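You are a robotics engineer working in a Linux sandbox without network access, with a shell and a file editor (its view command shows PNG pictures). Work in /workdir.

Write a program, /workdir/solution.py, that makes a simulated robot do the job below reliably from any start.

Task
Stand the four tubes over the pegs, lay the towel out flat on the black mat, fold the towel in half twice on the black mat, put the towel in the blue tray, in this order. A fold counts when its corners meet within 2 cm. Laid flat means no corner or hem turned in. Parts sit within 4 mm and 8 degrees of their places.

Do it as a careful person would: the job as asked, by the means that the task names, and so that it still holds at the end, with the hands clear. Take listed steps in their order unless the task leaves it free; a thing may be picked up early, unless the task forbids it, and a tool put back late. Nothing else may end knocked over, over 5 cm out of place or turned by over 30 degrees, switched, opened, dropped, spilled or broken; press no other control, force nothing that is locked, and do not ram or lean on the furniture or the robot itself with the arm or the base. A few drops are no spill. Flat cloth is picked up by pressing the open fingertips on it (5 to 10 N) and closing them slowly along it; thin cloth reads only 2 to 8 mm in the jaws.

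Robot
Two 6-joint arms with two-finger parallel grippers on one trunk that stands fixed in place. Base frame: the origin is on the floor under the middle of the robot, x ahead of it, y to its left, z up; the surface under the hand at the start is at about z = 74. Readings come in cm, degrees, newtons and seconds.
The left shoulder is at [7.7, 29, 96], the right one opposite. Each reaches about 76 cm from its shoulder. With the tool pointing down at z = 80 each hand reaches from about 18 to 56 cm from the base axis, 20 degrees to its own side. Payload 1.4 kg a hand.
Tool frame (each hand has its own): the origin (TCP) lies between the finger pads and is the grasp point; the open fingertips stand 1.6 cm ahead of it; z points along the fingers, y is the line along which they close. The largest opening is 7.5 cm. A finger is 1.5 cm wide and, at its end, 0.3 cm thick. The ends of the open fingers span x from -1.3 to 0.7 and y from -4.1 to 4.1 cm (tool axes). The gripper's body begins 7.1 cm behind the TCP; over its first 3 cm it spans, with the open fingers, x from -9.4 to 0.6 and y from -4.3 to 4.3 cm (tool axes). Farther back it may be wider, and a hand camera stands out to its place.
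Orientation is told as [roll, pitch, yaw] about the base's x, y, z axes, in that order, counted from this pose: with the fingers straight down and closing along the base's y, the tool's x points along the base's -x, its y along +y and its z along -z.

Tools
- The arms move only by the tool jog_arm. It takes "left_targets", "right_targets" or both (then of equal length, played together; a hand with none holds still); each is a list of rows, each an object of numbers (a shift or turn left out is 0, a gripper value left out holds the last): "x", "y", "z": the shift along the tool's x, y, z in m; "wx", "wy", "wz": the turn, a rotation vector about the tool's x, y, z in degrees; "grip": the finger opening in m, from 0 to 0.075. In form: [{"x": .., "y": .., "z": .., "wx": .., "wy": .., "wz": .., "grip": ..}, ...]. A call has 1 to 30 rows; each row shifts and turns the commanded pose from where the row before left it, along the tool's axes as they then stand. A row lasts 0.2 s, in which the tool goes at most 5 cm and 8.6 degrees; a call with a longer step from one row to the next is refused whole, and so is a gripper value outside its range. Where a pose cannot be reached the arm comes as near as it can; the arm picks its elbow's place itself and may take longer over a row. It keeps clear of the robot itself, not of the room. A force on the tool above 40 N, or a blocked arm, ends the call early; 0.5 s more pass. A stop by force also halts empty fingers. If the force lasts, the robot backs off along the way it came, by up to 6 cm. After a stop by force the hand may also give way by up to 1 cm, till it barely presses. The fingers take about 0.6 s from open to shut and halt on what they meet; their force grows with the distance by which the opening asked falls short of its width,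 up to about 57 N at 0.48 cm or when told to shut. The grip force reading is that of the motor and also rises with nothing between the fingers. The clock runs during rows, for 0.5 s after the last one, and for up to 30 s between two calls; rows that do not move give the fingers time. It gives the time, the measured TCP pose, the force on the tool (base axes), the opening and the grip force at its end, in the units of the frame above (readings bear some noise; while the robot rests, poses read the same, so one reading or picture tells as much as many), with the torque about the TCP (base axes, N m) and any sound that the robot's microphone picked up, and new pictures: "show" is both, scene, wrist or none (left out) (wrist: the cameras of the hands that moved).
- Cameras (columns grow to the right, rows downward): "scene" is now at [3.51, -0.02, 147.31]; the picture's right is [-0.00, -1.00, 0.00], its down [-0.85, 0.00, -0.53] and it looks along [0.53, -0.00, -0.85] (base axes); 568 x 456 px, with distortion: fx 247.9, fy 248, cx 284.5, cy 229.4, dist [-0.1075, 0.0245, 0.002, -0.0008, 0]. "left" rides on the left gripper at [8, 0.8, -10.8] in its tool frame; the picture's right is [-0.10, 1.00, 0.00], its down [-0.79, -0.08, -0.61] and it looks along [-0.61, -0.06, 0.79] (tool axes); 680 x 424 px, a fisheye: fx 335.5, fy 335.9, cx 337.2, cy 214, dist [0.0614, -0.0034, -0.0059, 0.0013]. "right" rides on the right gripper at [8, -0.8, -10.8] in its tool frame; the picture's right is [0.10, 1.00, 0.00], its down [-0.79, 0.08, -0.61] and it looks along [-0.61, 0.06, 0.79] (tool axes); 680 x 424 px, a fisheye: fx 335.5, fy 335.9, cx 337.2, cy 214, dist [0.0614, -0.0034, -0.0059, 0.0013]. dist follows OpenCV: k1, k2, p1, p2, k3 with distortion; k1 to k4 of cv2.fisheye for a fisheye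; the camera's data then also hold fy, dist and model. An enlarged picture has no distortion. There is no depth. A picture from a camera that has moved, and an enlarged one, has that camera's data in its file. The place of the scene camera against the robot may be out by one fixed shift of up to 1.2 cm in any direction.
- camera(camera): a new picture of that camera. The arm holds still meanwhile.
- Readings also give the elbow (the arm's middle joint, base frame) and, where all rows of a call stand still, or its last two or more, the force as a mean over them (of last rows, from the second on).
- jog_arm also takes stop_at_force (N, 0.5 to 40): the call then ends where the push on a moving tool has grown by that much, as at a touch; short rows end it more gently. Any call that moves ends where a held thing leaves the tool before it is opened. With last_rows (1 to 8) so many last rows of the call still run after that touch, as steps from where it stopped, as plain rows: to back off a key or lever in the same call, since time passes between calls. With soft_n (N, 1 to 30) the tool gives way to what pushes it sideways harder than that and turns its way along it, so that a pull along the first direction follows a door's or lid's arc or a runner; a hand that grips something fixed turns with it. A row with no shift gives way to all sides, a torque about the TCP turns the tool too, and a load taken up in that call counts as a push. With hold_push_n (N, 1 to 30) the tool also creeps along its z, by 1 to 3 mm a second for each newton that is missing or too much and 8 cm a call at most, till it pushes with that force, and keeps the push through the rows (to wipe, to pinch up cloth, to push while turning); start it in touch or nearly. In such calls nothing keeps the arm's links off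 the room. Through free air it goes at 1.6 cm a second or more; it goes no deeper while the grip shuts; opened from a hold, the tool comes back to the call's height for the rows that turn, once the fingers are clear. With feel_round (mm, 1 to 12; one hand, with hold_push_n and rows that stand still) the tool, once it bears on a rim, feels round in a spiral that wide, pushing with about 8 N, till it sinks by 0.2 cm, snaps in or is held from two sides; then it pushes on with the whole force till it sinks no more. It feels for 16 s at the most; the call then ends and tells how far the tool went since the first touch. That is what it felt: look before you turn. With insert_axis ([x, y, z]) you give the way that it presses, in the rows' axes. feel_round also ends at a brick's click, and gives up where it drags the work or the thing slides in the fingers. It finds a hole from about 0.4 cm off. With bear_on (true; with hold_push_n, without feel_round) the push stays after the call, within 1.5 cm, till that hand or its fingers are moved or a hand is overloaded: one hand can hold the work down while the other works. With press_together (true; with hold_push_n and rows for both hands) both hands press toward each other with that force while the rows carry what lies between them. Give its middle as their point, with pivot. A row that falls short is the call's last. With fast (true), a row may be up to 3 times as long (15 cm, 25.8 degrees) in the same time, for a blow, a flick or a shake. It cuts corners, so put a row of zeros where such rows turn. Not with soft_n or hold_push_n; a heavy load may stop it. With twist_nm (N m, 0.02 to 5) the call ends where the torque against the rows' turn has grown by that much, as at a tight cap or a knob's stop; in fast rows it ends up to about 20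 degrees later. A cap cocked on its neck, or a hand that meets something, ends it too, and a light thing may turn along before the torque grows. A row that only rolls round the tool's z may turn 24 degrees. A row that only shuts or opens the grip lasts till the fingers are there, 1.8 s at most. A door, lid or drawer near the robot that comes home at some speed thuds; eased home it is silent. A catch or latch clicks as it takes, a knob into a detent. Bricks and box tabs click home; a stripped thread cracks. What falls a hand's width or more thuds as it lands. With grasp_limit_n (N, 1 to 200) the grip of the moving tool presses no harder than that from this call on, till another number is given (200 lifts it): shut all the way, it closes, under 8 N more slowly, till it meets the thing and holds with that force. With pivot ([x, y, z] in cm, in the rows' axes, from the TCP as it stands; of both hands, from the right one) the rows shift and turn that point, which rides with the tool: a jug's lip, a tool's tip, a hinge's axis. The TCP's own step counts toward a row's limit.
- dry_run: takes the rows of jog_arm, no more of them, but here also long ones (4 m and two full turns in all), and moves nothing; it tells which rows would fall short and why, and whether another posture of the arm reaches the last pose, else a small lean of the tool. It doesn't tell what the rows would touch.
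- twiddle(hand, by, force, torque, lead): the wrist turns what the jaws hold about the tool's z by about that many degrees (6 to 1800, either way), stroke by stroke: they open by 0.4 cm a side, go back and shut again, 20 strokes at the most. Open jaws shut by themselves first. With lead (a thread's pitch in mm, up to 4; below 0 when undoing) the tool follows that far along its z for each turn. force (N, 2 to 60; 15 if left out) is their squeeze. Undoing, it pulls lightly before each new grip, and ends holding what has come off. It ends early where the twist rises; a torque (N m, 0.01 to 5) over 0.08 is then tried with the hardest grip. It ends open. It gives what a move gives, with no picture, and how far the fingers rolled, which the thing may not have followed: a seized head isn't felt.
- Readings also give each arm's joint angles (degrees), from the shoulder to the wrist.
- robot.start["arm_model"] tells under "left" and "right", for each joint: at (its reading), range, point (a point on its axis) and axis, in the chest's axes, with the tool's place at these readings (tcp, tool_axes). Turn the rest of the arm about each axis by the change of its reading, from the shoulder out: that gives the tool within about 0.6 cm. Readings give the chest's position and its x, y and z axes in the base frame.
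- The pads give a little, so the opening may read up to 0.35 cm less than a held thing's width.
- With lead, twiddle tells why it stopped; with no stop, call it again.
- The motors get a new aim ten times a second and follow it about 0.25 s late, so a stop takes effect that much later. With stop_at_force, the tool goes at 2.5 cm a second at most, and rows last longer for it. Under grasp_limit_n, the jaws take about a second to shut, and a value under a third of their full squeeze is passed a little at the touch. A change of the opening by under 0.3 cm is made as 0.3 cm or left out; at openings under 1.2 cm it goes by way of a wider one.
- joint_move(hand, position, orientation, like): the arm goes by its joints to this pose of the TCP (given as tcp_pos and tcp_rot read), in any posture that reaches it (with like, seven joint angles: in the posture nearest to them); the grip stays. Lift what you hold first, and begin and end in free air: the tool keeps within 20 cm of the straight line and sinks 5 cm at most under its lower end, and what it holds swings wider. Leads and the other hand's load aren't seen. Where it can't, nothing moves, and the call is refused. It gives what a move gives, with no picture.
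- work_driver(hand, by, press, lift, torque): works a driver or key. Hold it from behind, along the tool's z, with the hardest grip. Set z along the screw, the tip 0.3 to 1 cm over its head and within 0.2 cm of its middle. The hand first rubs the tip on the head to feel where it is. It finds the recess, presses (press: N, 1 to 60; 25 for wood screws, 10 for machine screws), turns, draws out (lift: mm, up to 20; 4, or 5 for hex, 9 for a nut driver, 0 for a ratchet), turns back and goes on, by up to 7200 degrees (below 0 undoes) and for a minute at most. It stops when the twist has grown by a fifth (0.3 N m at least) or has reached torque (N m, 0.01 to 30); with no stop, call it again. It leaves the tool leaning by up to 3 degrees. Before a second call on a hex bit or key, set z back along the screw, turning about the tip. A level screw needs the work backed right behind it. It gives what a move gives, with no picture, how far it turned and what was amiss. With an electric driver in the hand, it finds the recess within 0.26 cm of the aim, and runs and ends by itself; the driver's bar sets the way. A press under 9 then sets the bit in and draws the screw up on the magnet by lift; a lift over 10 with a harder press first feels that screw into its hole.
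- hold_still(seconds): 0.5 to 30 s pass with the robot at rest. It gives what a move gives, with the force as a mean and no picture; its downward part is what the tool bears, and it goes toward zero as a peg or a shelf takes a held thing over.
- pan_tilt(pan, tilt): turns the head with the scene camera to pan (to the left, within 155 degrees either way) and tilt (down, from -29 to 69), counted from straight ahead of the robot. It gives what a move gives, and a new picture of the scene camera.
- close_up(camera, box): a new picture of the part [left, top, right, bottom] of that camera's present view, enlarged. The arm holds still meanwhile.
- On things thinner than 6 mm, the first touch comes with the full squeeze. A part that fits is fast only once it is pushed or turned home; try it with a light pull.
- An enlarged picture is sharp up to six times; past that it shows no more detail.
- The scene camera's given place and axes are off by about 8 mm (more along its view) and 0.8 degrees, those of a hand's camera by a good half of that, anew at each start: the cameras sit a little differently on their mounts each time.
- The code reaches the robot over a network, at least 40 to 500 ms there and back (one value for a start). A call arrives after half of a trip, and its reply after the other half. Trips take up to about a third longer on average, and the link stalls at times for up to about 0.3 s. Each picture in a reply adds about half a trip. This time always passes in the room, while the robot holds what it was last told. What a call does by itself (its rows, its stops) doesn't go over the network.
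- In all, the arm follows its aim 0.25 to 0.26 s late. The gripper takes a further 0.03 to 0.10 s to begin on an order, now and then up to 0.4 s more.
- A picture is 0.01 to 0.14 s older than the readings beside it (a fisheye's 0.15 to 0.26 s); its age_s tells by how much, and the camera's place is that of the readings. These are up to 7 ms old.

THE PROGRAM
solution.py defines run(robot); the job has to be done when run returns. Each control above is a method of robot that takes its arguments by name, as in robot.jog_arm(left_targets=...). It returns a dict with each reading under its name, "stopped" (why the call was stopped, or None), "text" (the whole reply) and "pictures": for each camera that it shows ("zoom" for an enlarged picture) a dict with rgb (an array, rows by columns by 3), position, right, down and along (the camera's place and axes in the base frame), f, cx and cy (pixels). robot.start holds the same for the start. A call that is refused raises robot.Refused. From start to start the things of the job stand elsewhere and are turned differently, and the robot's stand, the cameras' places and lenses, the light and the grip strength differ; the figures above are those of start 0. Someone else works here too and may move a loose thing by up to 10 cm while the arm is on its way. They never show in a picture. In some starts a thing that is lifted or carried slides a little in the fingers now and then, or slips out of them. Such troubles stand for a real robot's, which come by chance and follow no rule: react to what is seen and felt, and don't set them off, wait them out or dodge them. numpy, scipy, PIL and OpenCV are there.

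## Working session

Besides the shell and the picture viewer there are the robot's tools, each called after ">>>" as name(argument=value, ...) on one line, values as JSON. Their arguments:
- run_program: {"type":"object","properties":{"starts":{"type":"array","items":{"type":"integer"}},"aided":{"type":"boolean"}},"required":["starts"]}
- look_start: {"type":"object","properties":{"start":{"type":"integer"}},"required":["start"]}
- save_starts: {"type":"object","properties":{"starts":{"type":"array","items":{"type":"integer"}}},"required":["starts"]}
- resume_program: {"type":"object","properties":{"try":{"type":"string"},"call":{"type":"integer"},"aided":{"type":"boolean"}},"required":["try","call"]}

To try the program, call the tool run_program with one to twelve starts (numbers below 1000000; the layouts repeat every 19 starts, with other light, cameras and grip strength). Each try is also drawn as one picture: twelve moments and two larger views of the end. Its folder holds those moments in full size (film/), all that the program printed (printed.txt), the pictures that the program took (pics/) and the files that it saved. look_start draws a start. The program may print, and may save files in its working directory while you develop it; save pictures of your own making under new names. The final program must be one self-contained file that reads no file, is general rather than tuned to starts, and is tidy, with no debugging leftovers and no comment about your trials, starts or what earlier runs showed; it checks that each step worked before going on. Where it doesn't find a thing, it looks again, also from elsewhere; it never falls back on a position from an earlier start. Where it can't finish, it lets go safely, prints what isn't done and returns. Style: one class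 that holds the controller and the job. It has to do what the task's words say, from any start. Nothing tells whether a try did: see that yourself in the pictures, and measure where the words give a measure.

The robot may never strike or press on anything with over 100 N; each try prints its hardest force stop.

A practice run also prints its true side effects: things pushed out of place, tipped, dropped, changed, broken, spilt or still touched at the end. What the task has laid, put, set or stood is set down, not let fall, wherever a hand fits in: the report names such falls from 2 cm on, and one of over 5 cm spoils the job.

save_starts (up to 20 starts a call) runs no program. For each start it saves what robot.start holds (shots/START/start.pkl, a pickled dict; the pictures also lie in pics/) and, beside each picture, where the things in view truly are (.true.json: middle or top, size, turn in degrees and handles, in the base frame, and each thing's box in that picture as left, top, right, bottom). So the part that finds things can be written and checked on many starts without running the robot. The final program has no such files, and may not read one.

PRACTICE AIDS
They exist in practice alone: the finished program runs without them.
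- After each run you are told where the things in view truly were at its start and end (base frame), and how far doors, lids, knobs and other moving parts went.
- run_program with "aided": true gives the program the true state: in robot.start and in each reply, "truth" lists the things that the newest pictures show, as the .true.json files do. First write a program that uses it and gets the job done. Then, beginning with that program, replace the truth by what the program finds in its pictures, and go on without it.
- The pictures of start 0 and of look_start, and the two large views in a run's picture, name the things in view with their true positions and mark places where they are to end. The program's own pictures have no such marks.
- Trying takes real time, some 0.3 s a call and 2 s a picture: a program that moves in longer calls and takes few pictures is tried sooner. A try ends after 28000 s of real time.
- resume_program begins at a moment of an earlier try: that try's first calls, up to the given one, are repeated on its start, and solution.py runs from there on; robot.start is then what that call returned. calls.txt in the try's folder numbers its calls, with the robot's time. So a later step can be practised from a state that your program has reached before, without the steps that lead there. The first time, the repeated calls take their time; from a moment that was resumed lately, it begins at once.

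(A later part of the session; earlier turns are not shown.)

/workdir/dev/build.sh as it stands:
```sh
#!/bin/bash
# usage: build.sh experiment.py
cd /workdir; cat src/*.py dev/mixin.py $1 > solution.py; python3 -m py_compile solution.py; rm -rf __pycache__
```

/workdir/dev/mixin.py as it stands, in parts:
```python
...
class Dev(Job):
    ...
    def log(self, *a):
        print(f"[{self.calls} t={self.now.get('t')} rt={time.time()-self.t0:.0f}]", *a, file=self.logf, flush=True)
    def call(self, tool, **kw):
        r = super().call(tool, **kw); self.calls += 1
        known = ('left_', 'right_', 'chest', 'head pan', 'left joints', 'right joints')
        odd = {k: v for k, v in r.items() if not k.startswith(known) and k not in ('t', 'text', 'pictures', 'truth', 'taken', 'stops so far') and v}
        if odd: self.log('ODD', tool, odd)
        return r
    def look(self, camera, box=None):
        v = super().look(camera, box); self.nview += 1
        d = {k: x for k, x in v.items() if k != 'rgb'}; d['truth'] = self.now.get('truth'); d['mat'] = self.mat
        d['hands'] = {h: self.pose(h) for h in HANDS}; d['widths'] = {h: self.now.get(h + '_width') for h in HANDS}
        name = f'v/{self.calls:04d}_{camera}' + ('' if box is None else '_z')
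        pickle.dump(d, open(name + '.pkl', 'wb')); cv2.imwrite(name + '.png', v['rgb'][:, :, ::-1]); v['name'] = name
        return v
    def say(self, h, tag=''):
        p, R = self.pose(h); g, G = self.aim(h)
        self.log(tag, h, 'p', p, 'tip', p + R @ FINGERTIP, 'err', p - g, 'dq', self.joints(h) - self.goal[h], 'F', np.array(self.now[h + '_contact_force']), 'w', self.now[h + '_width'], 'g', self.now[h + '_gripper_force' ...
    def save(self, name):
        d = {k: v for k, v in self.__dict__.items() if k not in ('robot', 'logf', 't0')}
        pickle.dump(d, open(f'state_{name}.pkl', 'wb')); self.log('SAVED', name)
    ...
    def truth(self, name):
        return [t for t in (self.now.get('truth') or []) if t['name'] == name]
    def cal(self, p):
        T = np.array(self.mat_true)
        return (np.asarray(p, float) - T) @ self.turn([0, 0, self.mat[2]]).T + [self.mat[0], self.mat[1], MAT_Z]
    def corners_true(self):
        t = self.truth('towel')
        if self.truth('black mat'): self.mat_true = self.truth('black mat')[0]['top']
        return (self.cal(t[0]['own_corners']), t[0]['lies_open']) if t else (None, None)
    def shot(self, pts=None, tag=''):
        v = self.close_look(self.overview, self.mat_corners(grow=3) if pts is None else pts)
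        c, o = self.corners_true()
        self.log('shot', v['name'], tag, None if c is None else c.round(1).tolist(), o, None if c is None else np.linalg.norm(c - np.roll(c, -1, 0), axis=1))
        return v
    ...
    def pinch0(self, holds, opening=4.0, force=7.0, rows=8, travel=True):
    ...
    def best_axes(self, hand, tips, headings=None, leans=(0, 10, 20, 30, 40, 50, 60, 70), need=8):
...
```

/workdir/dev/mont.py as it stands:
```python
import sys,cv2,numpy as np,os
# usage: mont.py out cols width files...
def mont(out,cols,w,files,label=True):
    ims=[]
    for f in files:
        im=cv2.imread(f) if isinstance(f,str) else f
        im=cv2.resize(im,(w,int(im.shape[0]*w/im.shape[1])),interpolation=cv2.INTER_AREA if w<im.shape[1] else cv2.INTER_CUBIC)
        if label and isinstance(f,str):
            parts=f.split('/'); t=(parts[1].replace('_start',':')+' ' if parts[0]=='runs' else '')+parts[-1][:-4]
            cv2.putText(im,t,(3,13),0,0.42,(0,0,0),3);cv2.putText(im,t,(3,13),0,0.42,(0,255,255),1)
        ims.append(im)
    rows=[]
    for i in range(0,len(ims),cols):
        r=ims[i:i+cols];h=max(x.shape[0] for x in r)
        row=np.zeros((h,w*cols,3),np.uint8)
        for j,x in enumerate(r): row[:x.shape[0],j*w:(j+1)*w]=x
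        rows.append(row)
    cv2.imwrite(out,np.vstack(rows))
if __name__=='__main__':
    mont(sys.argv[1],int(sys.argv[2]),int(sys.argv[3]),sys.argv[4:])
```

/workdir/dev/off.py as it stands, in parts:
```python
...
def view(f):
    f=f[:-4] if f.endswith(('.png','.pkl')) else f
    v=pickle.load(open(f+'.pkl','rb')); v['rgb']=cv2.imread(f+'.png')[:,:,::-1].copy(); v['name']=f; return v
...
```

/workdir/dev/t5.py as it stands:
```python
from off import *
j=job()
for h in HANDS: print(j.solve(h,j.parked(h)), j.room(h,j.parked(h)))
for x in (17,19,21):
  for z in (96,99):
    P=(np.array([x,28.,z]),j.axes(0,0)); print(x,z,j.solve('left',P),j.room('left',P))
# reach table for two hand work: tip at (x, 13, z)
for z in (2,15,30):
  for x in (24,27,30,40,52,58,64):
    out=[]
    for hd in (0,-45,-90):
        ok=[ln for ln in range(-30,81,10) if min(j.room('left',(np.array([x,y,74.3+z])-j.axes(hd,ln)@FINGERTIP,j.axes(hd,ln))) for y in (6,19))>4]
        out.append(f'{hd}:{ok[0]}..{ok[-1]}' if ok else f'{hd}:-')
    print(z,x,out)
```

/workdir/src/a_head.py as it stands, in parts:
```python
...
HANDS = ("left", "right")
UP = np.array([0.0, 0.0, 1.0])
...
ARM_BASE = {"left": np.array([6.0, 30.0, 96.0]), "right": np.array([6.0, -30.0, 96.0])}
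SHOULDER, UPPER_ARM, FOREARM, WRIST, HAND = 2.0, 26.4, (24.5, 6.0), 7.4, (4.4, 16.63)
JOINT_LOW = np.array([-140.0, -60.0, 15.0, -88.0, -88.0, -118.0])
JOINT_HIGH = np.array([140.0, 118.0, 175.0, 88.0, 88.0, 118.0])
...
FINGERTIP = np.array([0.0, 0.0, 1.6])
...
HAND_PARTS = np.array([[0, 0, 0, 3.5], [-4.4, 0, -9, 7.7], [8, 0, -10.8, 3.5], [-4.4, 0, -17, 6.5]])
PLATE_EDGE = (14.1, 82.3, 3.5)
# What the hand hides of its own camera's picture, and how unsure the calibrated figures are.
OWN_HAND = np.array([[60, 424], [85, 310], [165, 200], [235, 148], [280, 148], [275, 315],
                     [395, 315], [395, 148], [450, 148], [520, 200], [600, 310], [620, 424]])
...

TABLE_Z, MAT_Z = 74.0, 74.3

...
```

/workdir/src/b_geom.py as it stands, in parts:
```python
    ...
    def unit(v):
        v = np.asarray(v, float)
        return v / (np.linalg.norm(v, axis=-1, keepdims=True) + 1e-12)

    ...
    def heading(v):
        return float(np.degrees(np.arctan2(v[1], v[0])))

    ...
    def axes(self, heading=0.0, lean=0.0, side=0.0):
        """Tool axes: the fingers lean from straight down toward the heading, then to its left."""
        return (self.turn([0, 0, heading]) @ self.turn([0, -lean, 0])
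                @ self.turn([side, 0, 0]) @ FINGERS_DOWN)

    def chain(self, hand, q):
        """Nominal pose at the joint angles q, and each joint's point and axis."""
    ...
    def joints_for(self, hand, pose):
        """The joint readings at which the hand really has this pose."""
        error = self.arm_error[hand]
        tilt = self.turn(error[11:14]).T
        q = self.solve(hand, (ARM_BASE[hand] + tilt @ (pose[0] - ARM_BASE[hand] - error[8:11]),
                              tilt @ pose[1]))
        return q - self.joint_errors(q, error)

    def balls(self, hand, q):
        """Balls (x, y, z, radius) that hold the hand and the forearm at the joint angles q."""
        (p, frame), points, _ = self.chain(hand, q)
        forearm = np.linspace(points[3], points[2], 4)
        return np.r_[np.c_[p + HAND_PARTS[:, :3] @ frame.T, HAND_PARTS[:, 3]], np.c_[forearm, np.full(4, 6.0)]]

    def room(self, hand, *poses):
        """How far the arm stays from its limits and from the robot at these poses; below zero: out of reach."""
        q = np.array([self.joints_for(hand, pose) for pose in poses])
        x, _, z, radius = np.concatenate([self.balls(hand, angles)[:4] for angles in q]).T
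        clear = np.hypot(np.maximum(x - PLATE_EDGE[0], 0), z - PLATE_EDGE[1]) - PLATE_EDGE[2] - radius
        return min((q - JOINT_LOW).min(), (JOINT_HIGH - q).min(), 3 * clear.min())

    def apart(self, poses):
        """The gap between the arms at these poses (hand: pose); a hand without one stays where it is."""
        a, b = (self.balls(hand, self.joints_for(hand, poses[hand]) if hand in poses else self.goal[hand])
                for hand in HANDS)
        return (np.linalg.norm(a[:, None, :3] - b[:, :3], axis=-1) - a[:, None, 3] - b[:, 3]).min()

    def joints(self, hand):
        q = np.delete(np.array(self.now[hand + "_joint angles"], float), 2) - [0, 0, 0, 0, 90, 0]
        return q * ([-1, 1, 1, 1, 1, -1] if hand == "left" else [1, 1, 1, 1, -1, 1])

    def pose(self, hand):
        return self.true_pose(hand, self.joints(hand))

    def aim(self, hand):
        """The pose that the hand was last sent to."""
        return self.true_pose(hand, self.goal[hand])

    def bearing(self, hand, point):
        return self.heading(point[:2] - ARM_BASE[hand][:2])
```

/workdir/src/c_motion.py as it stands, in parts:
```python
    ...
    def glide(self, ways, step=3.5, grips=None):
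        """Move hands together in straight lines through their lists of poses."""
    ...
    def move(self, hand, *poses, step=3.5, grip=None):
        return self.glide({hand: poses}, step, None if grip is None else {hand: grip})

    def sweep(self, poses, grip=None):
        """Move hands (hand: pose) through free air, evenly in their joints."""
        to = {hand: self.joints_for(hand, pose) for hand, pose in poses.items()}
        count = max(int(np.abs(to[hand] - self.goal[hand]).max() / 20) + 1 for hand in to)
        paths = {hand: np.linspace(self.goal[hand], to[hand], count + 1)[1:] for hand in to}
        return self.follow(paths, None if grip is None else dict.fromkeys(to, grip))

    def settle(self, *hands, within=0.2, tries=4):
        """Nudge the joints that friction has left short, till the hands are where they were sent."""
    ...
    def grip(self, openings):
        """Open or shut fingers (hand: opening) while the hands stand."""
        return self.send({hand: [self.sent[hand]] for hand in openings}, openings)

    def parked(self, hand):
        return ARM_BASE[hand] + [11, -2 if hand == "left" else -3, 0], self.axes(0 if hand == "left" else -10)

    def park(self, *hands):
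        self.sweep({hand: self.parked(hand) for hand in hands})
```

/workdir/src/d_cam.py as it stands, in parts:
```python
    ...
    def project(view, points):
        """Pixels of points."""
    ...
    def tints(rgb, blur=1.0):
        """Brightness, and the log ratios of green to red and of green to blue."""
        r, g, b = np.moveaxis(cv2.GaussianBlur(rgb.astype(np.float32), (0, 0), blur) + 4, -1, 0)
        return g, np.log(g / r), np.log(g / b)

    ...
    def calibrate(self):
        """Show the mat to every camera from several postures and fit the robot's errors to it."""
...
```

```bash
cd /workdir; python3 - <<'E'
s=open('src/b_geom.py').read()
old=s[s.index("    def room("):s.index("    def apart(")]
new='''    def room(self, hand, *poses):
        """How far the arm stays from its limits and from the robot at these poses; below zero: out of reach."""
        q = np.array([self.joints_for(hand, pose) for pose in poses])
        room = min((q - JOINT_LOW).min(), (JOINT_HIGH - q).min())
        for angles in q:
            balls, (shoulder, elbow) = self.balls(hand, angles)[:4], self.chain(hand, angles)[1][1:3]
            x, _, z, radius = balls.T
            plate = np.hypot(np.maximum(x - PLATE_EDGE[0], 0), z - PLATE_EDGE[1]) - PLATE_EDGE[2]
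            arm = np.linalg.norm(balls[:, None, :3] - np.linspace(shoulder, elbow, 9), axis=-1).min(1) - 3
            room = min(room, 3 * (np.minimum(plate, arm) - radius).min())
        return room

    @staticmethod
    def at_tip(tip, frame):
        """The pose that puts the fingertips at a point."""
        return np.asarray(tip, float) - frame @ FINGERTIP, frame

    def tip(self, hand):
        p, frame = self.aim(hand)
        return p + frame @ FINGERTIP

    @staticmethod
    def headroom(pose):
        """Height of the hand's camera and body over the table."""
        return (pose[0] + HAND_LOW @ pose[1].T)[:, 2].min() - TABLE_Z

    def easy(self, hand, tip, frame):
        """The fingertips at a point, with the axes as near to the given ones as the arm manages with ease."""
        bearing = self.bearing(hand, tip)
        frames = [frame] + [self.axes(bearing + turn, lean, side) for turn in range(-75, 76, 15)
                            for lean in range(-20, 81, 10) for side in (-30, -15, 0, 15, 30)]
        poses = [self.at_tip(tip, f) for f in sorted(frames, key=lambda f: -np.trace(f.T @ frame))]
        return next((pose for pose in poses if self.headroom(pose) > 1.5 and self.room(hand, pose) > 6), poses[0])

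'''
s=s.replace(old,new)
open('src/b_geom.py','w').write(s)
s=open('src/a_head.py').read()
s=s.replace("PLATE_EDGE = (14.1, 82.3, 3.5)\n","PLATE_EDGE = (14.1, 82.3, 3.5)\nHAND_LOW = np.array([[10, 2.5, -9], [10, -2.5, -9], [-9.4, 4.3, -7.1], [-9.4, -4.3, -7.1]])\n")
s=s.replace("JOINT_LOW = np.array([-140.0, -60.0,","JOINT_LOW = np.array([-140.0, -75.0,")
open('src/a_head.py','w').write(s)
s=open('src/c_motion.py').read()
s=s.replace('''return ARM_BASE[hand] + [11, -2 if hand == "left" else -3, 0], self.axes(0 if hand == "left" else -10)''',
'''return ARM_BASE[hand] + [13.5, -1 if hand == "left" else -5, 0], self.axes(-15 if hand == "left" else -5)''')
open('src/c_motion.py','w').write(s)
E
cat > src/e_cloth_see.py <<'E'

    # ------------------------------------------------------------ seeing the towel

    def plan_view(self, view, middle, half, z=MAT_Z):
        """A picture laid onto the level z as seen from above: rows along x, columns along y."""
        x, y = (middle[i] + np.arange(-half[i], half[i], CELL) for i in (0, 1))
        grid = np.stack([*np.meshgrid(x, y, indexing="ij"), np.full((len(x), len(y)), z)], -1)
        rgb = cv2.remap(view["rgb"], self.project(view, grid).astype(np.float32), None, cv2.INTER_CUBIC)
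        return rgb, grid

    def cloth(self, rgb):
        """Where a picture shows the towel's white or red, and how red it is."""
        light, over_red, over_blue = self.tints(rgb, 0.8)
        mat = np.median(light[light < np.percentile(light, 40)])
        pale = (light > 1.6 * mat + 10) & (over_red + over_blue < 0.35) & (over_blue > -0.2) & (over_red < 0.12)
        red = (over_red < -0.22) & (over_blue < 0.25) & (light * np.exp(-over_red) > 1.2 * mat)
        return ndimage.binary_opening(pale | red, iterations=2), -over_red
E
sed -i 's/^TABLE_Z, MAT_Z = 74.0, 74.3/TABLE_Z, MAT_Z = 74.0, 74.3\nCELL = 0.1  # of plan views/' src/a_head.py
cat >> dev/mixin.py <<'E'
    def inward(self, v, c, r=3.0):
        rgb, grid = self.plan_view(v, c, (r, r)); m = self.cloth(rgb)[0] & (np.linalg.norm(grid - [c[0], c[1], MAT_Z], axis=-1) < r)
        return self.unit((grid[m].mean(0) - c) * [1, 1, 0]) if m.any() else None
    def pinch_axes(self, hand, tip, heading, slack=(0, -20, 20, -40, 40), other=None):
        best = None
        for hd, cost in [(heading + f + d, abs(d)) for f in (0, 180) for d in slack]:
            for ln in (15, 5, 25, -5, 35, -15, 40, -25):
                R = self.axes(hd, ln); P = [self.at_tip(tip + dz * UP, R) for dz in (0, 7)]
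                r = min(self.room(hand, *P), 3 * min(self.apart({hand: p, **(other or {})}) for p in P))
                off = abs((hd - self.bearing(hand, tip) + 180) % 360 - 180)
                s = 10 * min(r, 5) - cost - 0.4 * abs(ln - 15) - 0.1 * off
                if best is None or s > best[0]: best = (s, R, r, hd, ln)
        self.log('pinch axes', hand, np.round(best[2:], 1))
        return best[1]
    def carry(self, ways, step=3.5, frames=None):
        P = {}
        for h, tips in ways.items():
            s = 1 if h == 'left' else -1
            R = frames[h] if frames else self.axes(-s * 50, 30)
            P[h] = [self.easy(h, np.array(t, float), R) for t in tips]
        return self.glide(P, step)
    def lay(self, w, drop=28, ahead=None, low=2.0):
        mx, my = self.mat[:2]; x1 = max(mx - 14, 26.5); x0 = min(x1 + 31, mx + 17)
        W = lambda x, z, w=w: {h: [x, my + s * w / 2, MAT_Z + z] for h, s in zip(HANDS, (1, -1))}
        self.carry({h: [self.tip(h) + 8 * UP, W(48, drop + 6, w - 3)[h], W(x0, drop + 3)[h]] for h in HANDS}); self.call('hold_still', seconds=1)
        for h in HANDS: self.say(h, 'taut')
        self.shot(np.array([[x0, my + 22, 110], [x0, my - 22, 110], [45, my - 22, 74], [45, my + 22, 74]]), 'spread')
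        self.carry({h: [W(x0 - 2, drop - 1)[h], W((x0 + x1) / 2, drop / 2 - 1)[h], W(x1 + 2, low + 1)[h], W(x1, low)[h]] for h in HANDS}, step=3)
    def let_go(self, *hands):
        self.grip(dict.fromkeys(hands, 3.0))
        self.carry({h: [self.tip(h) + [0, (3 if h == 'left' else -3), 3], self.tip(h) + [0, (6 if h == 'left' else -6), 14]] for h in hands}, frames={h: self.aim(h)[1] for h in hands}); self.park(*hands)
E
cat > dev/e13.py <<'E'
def box(p,r=7): return np.array(p)+np.array([[r,r,0],[-r,-r,0],[r,-r,0],[-r,r,0]])
def run(robot):
    j=Dev(robot); j.calibrate(); j.look('scene'); c,_=j.corners_true(); j.save('cal')
    h='left'; mid=j.cal(j.truth('towel')[0]['centre']); k=j.no%8
    ex=j.unit((c[2]-c[1])*[1,1,0]); ey=np.cross(UP,ex)
    a,b=[(-4,0),(4.5,0),(0,-6),(0,6),(-4,-2),(1,-5),(3,2),(-1,4.5)][k]
    t=mid+a*ex+b*ey; j.shot(box(mid,11))
    for z in (77,76.2,75.4,74.7):
        t[2]=z; R=j.best_axes(h,[t,t+10*UP])
        if z==77: j.sweep({h:j.at_tip(t+9*UP,R)},grip=2.5)
        j.move(h,j.at_tip(t+2.5*UP,R),step=2,grip=2.5); j.settle(h); j.move(h,j.at_tip(t,R),step=1.5)
        j.grip({h:0}); j.say(h,f'shut {z}')
        if j.now['left_width']>0.13: break
    mx,my=j.mat[:2]; x=min(mx+2,46)
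    j.carry({h:[t+12*UP,[50,t[1]-8,MAT_Z+36],[x,my-13,MAT_Z+37]]}); j.call('hold_still',seconds=1); j.shot(np.array([[x,my+10,116],[x,my-25,116],[x-8,my-25,74],[x-8,my+10,74]]),'hang'); c,_=j.corners_true()
    D=np.linalg.norm(c-j.tip(h),axis=1); j.log('DIST',D); j.save('hang')
    j.carry({h:[[x,my+10,MAT_Z+14],[x,my+17,MAT_Z+12]]},step=3); v=j.shot(None,'trail'); c,_=j.corners_true(); j.save('trail')
    q=c[:,1].argmin(); d=j.inward(v,c[q]); t=c[q]+1.8*d; t[2]=MAT_Z; L=np.linalg.norm(j.tip(h)-t); j.log('Q',q,'L',L)
    j.pinch0({'right':(t,j.pinch_axes('right',t,j.heading(d)))},opening=3.2,rows=6)
    j.lay(min(L,34)); j.let_go('left'); v=j.shot(None,'onefold'); c,_=j.corners_true(); j.save('onefold')
    q2=max([(q+1)%4,(q+3)%4],key=lambda i:c[i,0]); d=j.inward(v,c[q2]); t=c[q2]+1.8*d; t[2]=MAT_Z; j.log('C2',q2,np.linalg.norm(c[q2]-c[q]))
    j.pinch0({'left':(t,j.pinch_axes('left',t,j.heading(d)))},opening=3.2,rows=6)
    j.lay(26.5 if {q,q2} in ({0,1},{2,3}) else 23); j.shot(None,'held'); j.save('held'); j.let_go(*HANDS); j.shot(None,'flat'); j.save('flat')
E
dev/build.sh dev/e13.py; cd dev; python3 t5.py | head -3
```

```text
[ -6.87 -20.71 125.98  74.73   0.     8.13] 2.9334213917438943
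[-16.75 -18.85 124.78  74.07   0.   -11.75] 5.284799737730955
17 96 [ -7.4  -26.29 129.23  77.06   0.    -7.4 ] -1.0545800949659467
```

>>> run_program(starts=[40,41,42,43,44,45,46,47], aided=true)

```text
start 40: the program ran to its end; ended at 175 s after 101 calls; force stops 0; side effects: none; picture: runs/022_start40/film.png
truly, at the start (base frame, cm): peg drainer middle [73.7, -27.7, 76.5], turned 117.0 degrees; rinsed tube middle [43.6, -26.2, 77.3], turned -38.0 degrees; rinsed tube middle [42.5, -32.7, 77.3], turned 111.0 degrees; rinsed tube middle [42.1, -38.9, 77.3], turned 159.0 degrees; rinsed tube middle [30.5, -29.0, 77.3], turned 176.0 degrees; towel middle [66.2, 34.8, 75.9], its own corners [[62.0, 40.4, 77.2], [60.7, 26.2, 74.5], [74.0, 25.8, 74.5], [73.8, 42.9, 74.8]], 30% lying open; black mat top [48.0, -1.5, 74.3], turned -90.0 degrees; tray top [38.2, 33.1, 74.4], turned -96.0 degrees; blue tray middle [38.2, 33.1, 75.1], turned -96.0 degrees
truly, at the end (base frame, cm): peg drainer middle [73.7, -27.7, 76.5], turned 117.0 degrees; rinsed tube middle [43.6, -26.2, 77.3], turned -38.0 degrees; rinsed tube middle [42.5, -32.7, 77.3], turned 111.0 degrees; rinsed tube middle [42.1, -38.9, 77.3], turned 159.0 degrees; rinsed tube middle [30.5, -29.0, 77.3], turned 176.0 degrees; towel middle [38.9, 3.7, 75.1], its own corners [[33.2, 6.6, 75.6], [51.7, 18.1, 74.9], [27.4, 16.5, 75.3], [33.1, -13.0, 76.5]], 62% lying open; black mat top [48.0, -1.5, 74.3], turned -90.0 degrees; tray top [38.2, 33.1, 74.4], turned -96.0 degrees; blue tray middle [38.2, 33.1, 75.1], turned -96.0 degrees

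start 41: the program ran to its end; ended at 192 s after 112 calls; force stops 0; side effects: none; picture: runs/022_start41/film.png
truly, at the start (base frame, cm): peg drainer middle [62.3, -29.4, 76.5], turned 109.0 degrees; rinsed tube middle [26.5, -30.2, 77.3], turned -111.0 degrees; rinsed tube middle [50.4, -34.0, 77.3], turned -137.0 degrees; rinsed tube middle [28.7, -37.2, 77.3], turned -163.0 degrees; rinsed tube middle [37.0, -30.3, 77.3], turned -27.0 degrees; towel middle [59.8, 31.7, 75.9], its own corners [[55.1, 36.9, 77.2], [55.0, 22.7, 74.5], [68.4, 23.4, 74.5], [66.7, 40.4, 74.8]], 31% lying open; black mat top [43.0, -1.5, 74.3], turned -90.0 degrees; tray top [35.1, 34.4, 74.4], turned -94.0 degrees; blue tray middle [35.1, 34.4, 75.1], turned -94.0 degrees; low tub middle [60.2, 31.6, 76.0], turned -86.0 degrees
truly, at the end (base frame, cm): peg drainer middle [62.3, -29.4, 76.5], turned 109.0 degrees; rinsed tube middle [26.5, -30.2, 77.3], turned -111.0 degrees; rinsed tube middle [50.4, -34.0, 77.3], turned -137.0 degrees; rinsed tube middle [28.7, -37.2, 77.3], turned -163.0 degrees; rinsed tube middle [37.0, -30.3, 77.3], turned -27.0 degrees; towel middle [40.5, 11.8, 75.4], its own corners [[51.1, 18.1, 77.8], [29.9, 13.7, 74.7], [25.9, 12.9, 74.4], [57.8, 6.9, 74.4]], 43% lying open; black mat top [43.0, -1.5, 74.3], turned -90.0 degrees; tray top [35.1, 34.4, 74.4], turned -94.0 degrees; blue tray middle [35.1, 34.4, 75.1], turned -94.0 degrees

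start 42: the program ran to its end; ended at 160 s after 93 calls; force stops 0; side effects: none; picture: runs/022_start42/film.png
truly, at the start (base frame, cm): peg drainer middle [63.6, -32.5, 76.5], turned -160.0 degrees; rinsed tube middle [37.7, -28.7, 77.3], turned -114.0 degrees; rinsed tube middle [40.4, -36.9, 77.3], turned -152.0 degrees; rinsed tube middle [31.5, -26.7, 77.3], turned 82.0 degrees; rinsed tube middle [44.2, -30.6, 77.3], turned -131.0 degrees; towel middle [67.6, 33.4, 75.9], its own corners [[61.5, 36.8, 77.2], [66.0, 23.3, 74.5], [78.4, 28.3, 74.5], [71.3, 43.8, 74.8]], 31% lying open; black mat top [48.0, -1.5, 74.3], turned -90.0 degrees; tray top [38.7, 33.2, 74.4], turned -87.0 degrees; blue tray middle [38.7, 33.2, 75.1], turned -87.0 degrees
truly, at the end (base frame, cm): peg drainer middle [63.6, -32.5, 76.5], turned -160.0 degrees; rinsed tube middle [37.7, -28.7, 77.3], turned -114.0 degrees; rinsed tube middle [40.4, -36.9, 77.3], turned -152.0 degrees; rinsed tube middle [31.5, -26.7, 77.3], turned 82.0 degrees; rinsed tube middle [44.2, -30.6, 77.3], turned -131.0 degrees; towel middle [41.6, 14.7, 75.1], its own corners [[32.0, 7.9, 76.5], [56.6, 15.1, 74.5], [54.2, 5.7, 74.4], [30.7, 6.8, 74.9]], 42% lying open; black mat top [48.0, -1.5, 74.3], turned -90.0 degrees; tray top [38.7, 33.2, 74.4], turned -87.0 degrees; blue tray middle [38.7, 33.2, 75.1], turned -87.0 degrees

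start 43: the program crashed; ended at 116 s after 84 calls; force stops 0; side effects: none; picture: runs/022_start43/film.png
truly, at the start (base frame, cm): peg drainer middle [61.4, -31.0, 76.5], turned 39.0 degrees; rinsed tube middle [26.8, -35.4, 77.3], turned -153.0 degrees; rinsed tube middle [48.8, -40.6, 77.3], turned -3.0 degrees; rinsed tube middle [33.9, -38.5, 77.3], turned -41.0 degrees; rinsed tube middle [30.0, -28.8, 77.3], turned 94.0 degrees; towel middle [50.3, 35.4, 75.9], its own corners [[46.2, 41.1, 77.2], [44.5, 27.0, 74.5], [57.9, 26.2, 74.5], [58.1, 43.3, 74.8]], 31% lying open; black mat top [38.0, -1.5, 74.3], turned -90.0 degrees; tray top [30.3, 32.6, 74.4], turned -93.0 degrees; blue tray middle [30.3, 32.6, 75.1], turned -93.0 degrees; low tub middle [50.7, 35.3, 76.0], turned -92.0 degrees
truly, at the end (base frame, cm): peg drainer middle [61.4, -31.0, 76.5], turned 39.0 degrees; rinsed tube middle [26.8, -35.4, 77.3], turned -153.0 degrees; rinsed tube middle [48.8, -40.6, 77.3], turned -3.0 degrees; rinsed tube middle [33.9, -38.5, 77.3], turned -41.0 degrees; rinsed tube middle [30.0, -28.8, 77.3], turned 94.0 degrees; towel middle [49.0, 35.0, 75.9], its own corners [[44.3, 40.4, 77.2], [43.8, 26.1, 74.5], [57.3, 26.4, 74.5], [56.1, 43.5, 74.8]], 30% lying open; black mat top [38.0, -1.5, 74.3], turned -90.0 degrees; tray top [30.3, 32.6, 74.4], turned -93.0 degrees; low tub middle [49.3, 34.9, 76.0], turned -88.0 degrees; blue tray middle [30.3, 32.6, 75.1], turned -93.0 degrees
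  return _methods._mean(a, axis=axis, dtype=dtype,
  ret = ret.dtype.type(ret / rcount)
Traceback (most recent call last):
  File "solution.py", line 685, in run
    q=c[:,1].argmin(); d=j.inward(v,c[q]); t=c[q]+1.8*d; t[2]=MAT_Z; L=np.linalg.norm(j.tip(h)-t); j.log('Q',q,'L',L)
                                                  ~~~^~
TypeError: unsupported operand type(s) for *: 'float' and 'NoneType'

start 44: the program ran to its end; ended at 184 s after 103 calls; force stops 0; side effects: none; picture: runs/022_start44/film.png
truly, at the start (base frame, cm): peg drainer middle [62.3, -33.4, 76.5], turned 22.0 degrees; rinsed tube middle [40.8, -29.6, 77.3], turned 3.0 degrees; rinsed tube middle [49.6, -30.5, 77.3], turned 83.0 degrees; rinsed tube middle [30.8, -29.5, 77.3], turned -57.0 degrees; rinsed tube middle [38.0, -39.5, 77.3], turned 110.0 degrees; towel middle [61.9, 34.8, 75.9], its own corners [[56.7, 39.5, 77.2], [58.1, 25.3, 74.5], [71.3, 27.4, 74.5], [67.9, 44.1, 74.8]], 31% lying open; black mat top [48.0, -1.5, 74.3], turned -90.0 degrees; tray top [40.2, 32.9, 74.4], turned -90.0 degrees; blue tray middle [40.2, 32.9, 75.1], turned -90.0 degrees
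truly, at the end (base frame, cm): peg drainer middle [62.3, -33.4, 76.5], turned 22.0 degrees; rinsed tube middle [40.8, -29.6, 77.3], turned 3.0 degrees; rinsed tube middle [49.6, -30.5, 77.3], turned 83.0 degrees; rinsed tube middle [30.8, -29.5, 77.3], turned -57.0 degrees; rinsed tube middle [38.0, -39.5, 77.3], turned 110.0 degrees; towel middle [53.0, -10.1, 75.8], its own corners [[33.2, -13.5, 75.9], [63.7, -11.1, 74.4], [50.9, -1.6, 74.4], [57.9, -19.7, 74.4]], 39% lying open; black mat top [48.0, -1.5, 74.3], turned -90.0 degrees; tray top [40.2, 32.9, 74.4], turned -90.0 degrees; blue tray middle [40.2, 32.9, 75.1], turned -90.0 degrees

start 45: the program ran to its end; ended at 179 s after 123 calls; force stops 0; side effects: none; picture: runs/022_start45/film.png
truly, at the start (base frame, cm): peg drainer middle [55.0, -24.6, 76.5], turned -86.0 degrees; rinsed tube middle [61.5, -34.4, 77.3], turned -159.0 degrees; rinsed tube middle [44.9, -22.8, 77.3], turned 165.0 degrees; rinsed tube middle [37.8, -25.8, 77.3], turned -52.0 degrees; rinsed tube middle [35.7, -33.3, 77.3], turned -124.0 degrees; towel middle [55.4, 40.7, 75.9], its own corners [[50.9, 46.1, 77.2], [50.3, 31.8, 74.5], [63.6, 32.1, 74.5], [62.6, 49.1, 74.8]], 30% lying open; black mat top [43.0, 3.5, 74.3], turned -90.0 degrees; tray top [33.5, 39.2, 74.4], turned -93.0 degrees; blue tray middle [33.5, 39.2, 75.1], turned -93.0 degrees; low tub middle [55.8, 40.6, 76.0], turned -88.0 degrees
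truly, at the end (base frame, cm): peg drainer middle [55.0, -24.6, 76.5], turned -86.0 degrees; rinsed tube middle [61.5, -34.4, 77.3], turned -159.0 degrees; rinsed tube middle [44.9, -22.8, 77.3], turned 165.0 degrees; rinsed tube middle [37.8, -25.8, 77.3], turned -52.0 degrees; towel middle [55.5, 40.1, 75.8], its own corners [[50.9, 45.4, 77.1], [49.5, 31.1, 74.5], [64.1, 31.8, 74.5], [62.6, 48.8, 74.8]], 31% lying open; black mat top [43.0, 3.5, 74.3], turned -90.0 degrees; tray top [33.5, 39.2, 74.4], turned -93.0 degrees; blue tray middle [33.5, 39.2, 75.1], turned -93.0 degrees

start 46: the program ran to its end; ended at 172 s after 102 calls; force stops 0; side effects: none; picture: runs/022_start46/film.png
truly, at the start (base frame, cm): peg drainer middle [56.8, -33.1, 76.5], turned -3.0 degrees; rinsed tube middle [21.6, -37.2, 77.3], turned 68.0 degrees; rinsed tube middle [35.2, -32.7, 77.3], turned -135.0 degrees; rinsed tube middle [22.6, -29.1, 77.3], turned -106.0 degrees; rinsed tube middle [28.1, -28.7, 77.3], turned -147.0 degrees; towel middle [57.5, 33.2, 75.9], its own corners [[52.4, 38.0, 77.2], [53.5, 23.8, 74.5], [66.7, 25.6, 74.5], [63.7, 42.4, 74.8]], 30% lying open; black mat top [38.0, -1.5, 74.3], turned -90.0 degrees; tray top [28.6, 34.4, 74.4], turned -86.0 degrees; blue tray middle [28.6, 34.4, 75.1], turned -86.0 degrees; low tub middle [58.0, 33.1, 76.0], turned -81.0 degrees
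truly, at the end (base frame, cm): peg drainer middle [56.8, -33.1, 76.5], turned -3.0 degrees; rinsed tube middle [21.6, -37.2, 77.3], turned 68.0 degrees; rinsed tube middle [35.2, -32.7, 77.3], turned -135.0 degrees; rinsed tube middle [22.6, -29.1, 77.3], turned -106.0 degrees; rinsed tube middle [28.1, -28.7, 77.3], turned -147.0 degrees; towel middle [41.9, -9.3, 75.7], its own corners [[38.2, 1.8, 74.4], [48.5, -16.7, 74.4], [24.8, -13.4, 75.4], [52.4, -3.2, 76.1]], 32% lying open; black mat top [38.0, -1.5, 74.3], turned -90.0 degrees; tray top [28.6, 34.4, 74.4], turned -86.0 degrees; blue tray middle [28.6, 34.4, 75.1], turned -86.0 degrees

start 47: the program ran to its end; ended at 168 s after 99 calls; force stops 0; side effects: none; picture: runs/022_start47/film.png
truly, at the start (base frame, cm): peg drainer middle [50.0, -26.0, 76.5], turned -90.0 degrees; rinsed tube middle [41.2, -34.0, 77.3], turned 91.0 degrees; rinsed tube middle [51.0, -35.9, 77.3], turned 35.0 degrees; rinsed tube middle [28.5, -21.5, 77.3], turned -97.0 degrees; rinsed tube middle [35.5, -31.8, 77.3], turned -23.0 degrees; towel middle [60.1, 36.0, 75.9], its own corners [[56.2, 41.8, 77.2], [54.0, 27.8, 74.5], [67.3, 26.5, 74.5], [68.1, 43.6, 74.8]], 30% lying open; black mat top [43.0, 3.5, 74.3], turned -90.0 degrees; tray top [34.5, 38.0, 74.4], turned -90.0 degrees; blue tray middle [34.5, 38.0, 75.1], turned -90.0 degrees
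truly, at the end (base frame, cm): peg drainer middle [50.0, -26.0, 76.5], turned -90.0 degrees; rinsed tube middle [41.2, -34.0, 77.3], turned 91.0 degrees; rinsed tube middle [51.0, -35.9, 77.3], turned 35.0 degrees; rinsed tube middle [28.5, -21.5, 77.3], turned -97.0 degrees; rinsed tube middle [35.5, -31.8, 77.3], turned -23.0 degrees; towel middle [47.1, -4.8, 75.5], its own corners [[51.5, -2.2, 74.4], [50.9, -10.7, 74.4], [26.6, -9.6, 74.4], [58.7, -4.6, 77.3]], 29% lying open; black mat top [43.0, 3.5, 74.3], turned -90.0 degrees; tray top [34.5, 38.0, 74.4], turned -90.0 degrees; blue tray middle [34.5, 38.0, 75.1], turned -90.0 degrees
```

```bash
cd /workdir; for r in runs/022*; do echo $r; grep -E "DIST|shut|ODD|Q|C2|flat \[" $r/log.txt | cut -c1-220 | sed 's/ p \[.*F \[.*\] / /; s/ t=[0-9.]* rt=[0-9]*//'; done; f=""; for r in runs/022*; do f="$f $(ls $r/v/*scene_z.png | tail -n +3 | head -7)"; done; python3 dev/mont.py pics/m.png 7 285 $f
```

```text
runs/022_start40
[63] shut 77 left w 0.18 g 50.7
[67] DIST [19.88 15.07 20.66 23.13]
[69] Q 3 L 21.65057780900588
[77] shut right w 0.2 g 50.9
[85] C2 2 30.035312550396405
[92] shut left w 0.52 g 5.3
[101] shot v/0101_scene_z flat [[33.2, 6.8, 75.6], [51.6, 18.4, 74.9], [27.3, 16.7, 75.3], [33.2, -12.8, 76.5]] 0.62 [21.79 24.36 30.07 19.62]
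runs/022_start41
[62] shut 77 left w 0.0 g 37.0
[66] shut 76.2 left w 0.12 g 0.0
[70] shut 75.4 left w 0.16 g 53.6
[74] DIST [23.09 28.87 19.3  10.18]
[76] Q 1 L 25.66272719979809
[85] ODD jog_arm {'stopped': 'stopped in row 4 (right hand): the held thing left the tool; the commanded pose is now the measured one', 'stopped in row 4 (right hand)': 'the held thing left the tool; the c
[86] shut right w 1.03 g 0.0
[94] C2 2 5.496362433464515
[103] shut left w 0.37 g 13.6
[112] shot v/0112_scene_z flat [[51.7, 17.7, 77.8], [30.5, 13.4, 74.7], [26.5, 12.6, 74.4], [58.4, 6.5, 74.4]] 0.43 [21.87  4.09 32.46 13.49]
runs/022_start42
[56] shut 77 left w 0.17 g 51.7
[59] DIST [30.11  9.22 15.97 31.95]
[61] Q 3 L 24.96543909548782
[68] shut right w 0.0 g 39.7
[76] C2 0 2.3409399821439263
[84] shut left w 0.34 g 52.4
[93] shot v/0093_scene_z flat [[32.8, 8.1, 76.5], [57.5, 15.1, 74.5], [55.0, 5.7, 74.4], [31.5, 7.0, 74.9]] 0.42 [25.71  9.7  23.53  2.34]
runs/022_start43
[62] shut 77 left w 0.0 g 42.6
[69] shut 76.2 left w 0.0 g 42.0
[74] shut 75.4 left w 0.0 g 42.3
[78] shut 74.7 left w 0.0 g 42.7
[82] DIST [65.04 55.22 58.66 71.15]
runs/022_start44
[62] shut 77 left w 0.11 g 55.2
[66] shut 76.2 left w 0.2 g 55.5
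[70] DIST [23.35  9.87 21.57 28.77]
[72] Q 0 L 17.189486103381377
[80] shut right w 0.79 g 20.6
[88] C2 3 26.02556435507212
[94] shut left w 0.0 g 42.1
[103] shot v/0103_scene_z flat [[33.8, -13.1, 75.9], [64.3, -10.7, 74.4], [51.5, -1.2, 74.4], [58.5, -19.3, 74.4]] 0.39 [30.63 15.94 19.41 25.51]
runs/022_start45
[64] shut 77 left w 0.0 g 46.4
[67] shut 76.2 left w 0.0 g 46.1
[71] shut 75.4 left w 0.12 g 0.1
[76] shut 74.7 left w 0.0 g 44.9
[79] DIST [65.53 55.46 58.64 71.3 ]
[81] Q 1 L 17.981191721953408
[82] ODD jog_arm {'right hand out of reach, approached as far as the arm can': 'row 26 (row 26: the arm would meet the other arm; short by 3.1 cm and 2.0 degrees)'}
[83] ODD jog_arm {'right hand out of reach, approached as far as the arm can': 'row 1 (row 1: the arm would meet the other arm; short by 2.7 cm and 3.0 degrees)'}
[84] ODD jog_arm {'right hand out of reach, approached as far as the arm can': 'row 1 (row 1: the arm would meet the other arm; short by 1.8 cm and 2.0 degrees)'}
[85] ODD jog_arm {'right hand out of reach, approached as far as the arm can': 'row 1 (row 1: the arm would meet the other arm; short by 3.6 cm and 6.0 degrees)'}
[86] ODD jog_arm {'right hand out of reach, approached as far as the arm can': 'row 1 (row 1: the arm would meet the other arm; short by 3.9 cm and 7.0 degrees)'}
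[86] shut right w 3.22 g 0.1
[87] ODD jog_arm {'right hand out of reach, approached as far as the arm can': 'row 3 (row 3: the arm would meet the other arm; short by 0.4 cm and 1.0 degrees)'}
[90] ODD jog_arm {'left hand out of reach, approached as far as the arm can': "row 23 (row 23: the arm would meet the robot's body; short by 2.9 cm and 2.0 degrees)"}
[94] C2 2 14.505516192124981
[103] shut left w 0.0 g 45.6
[104] ODD jog_arm {'right hand out of reach, approached as far as the arm can': "row 14 (row 14: the arm can't take that pose from this posture; short by 0.8 cm and 0.0 degrees)"}
[108] ODD jog_arm {'left hand out of reach, approached as far as the arm can': "row 21 (row 21: the arm would meet the robot's body; short by 0.7 cm and 1.0 degrees)"}
[112] ODD jog_arm {'left hand out of reach, approached as far as the arm can': "row 1 (row 1: the arm would meet the robot's body; short by 3.3 cm and 3.0 degrees)"}
[114] ODD jog_arm {'left hand out of reach, approached as far as the arm can': "row 1 (row 1: the arm would meet the robot's body; short by 0.6 cm and 1.0 degrees)"}
[115] shot v/0115_scene_z flat [[50.3, 44.7, 77.1], [48.9, 30.4, 74.5], [63.5, 31.0, 74.5], [62.1, 48.0, 74.8]] 0.31 [14.6  14.62 17.07 12.4 ]
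runs/022_start46
[63] shut 77 left w 0.18 g 53.0
[66] DIST [17.08 25.83 24.38 14.45]
[68] Q 2 L 21.441210108250424
[74] shut right w 0.45 g 7.0
[82] C2 1 22.714973035423135
[91] shut left w 0.18 g 53.4
[92] ODD jog_arm {'stopped': 'stopped in row 5 (left hand): the held thing left the tool; the commanded pose is now the measured one', 'stopped in row 5 (left hand)': 'the held thing left the tool; the com
[102] shot v/0102_scene_z flat [[38.8, 1.6, 74.4], [49.0, -16.9, 74.4], [25.3, -13.6, 75.4], [53.0, -3.5, 76.1]] 0.32 [21.17 23.95 29.43 15.15]
runs/022_start47
[63] shut 77 left w 0.21 g 54.2
[67] DIST [13.98 26.4  27.95 13.56]
[69] Q 2 L 24.96083209077074
[75] shut right w 0.27 g 14.8
[83] C2 1 25.19861107283494
[89] ODD jog_arm {'stopped': 'stopped in row 2 (left hand): the held thing left the tool; the commanded pose is now the measured one', 'stopped in row 2 (left hand)': 'the held thing left the tool; the com
[90] shut left w 2.13 g 0.0
[99] shot v/0099_scene_z flat [[50.9, -2.1, 74.4], [50.3, -10.6, 74.4], [26.0, -9.5, 74.4], [58.1, -4.5, 77.3]] 0.29 [ 8.52 24.32 32.62  8.12]
```

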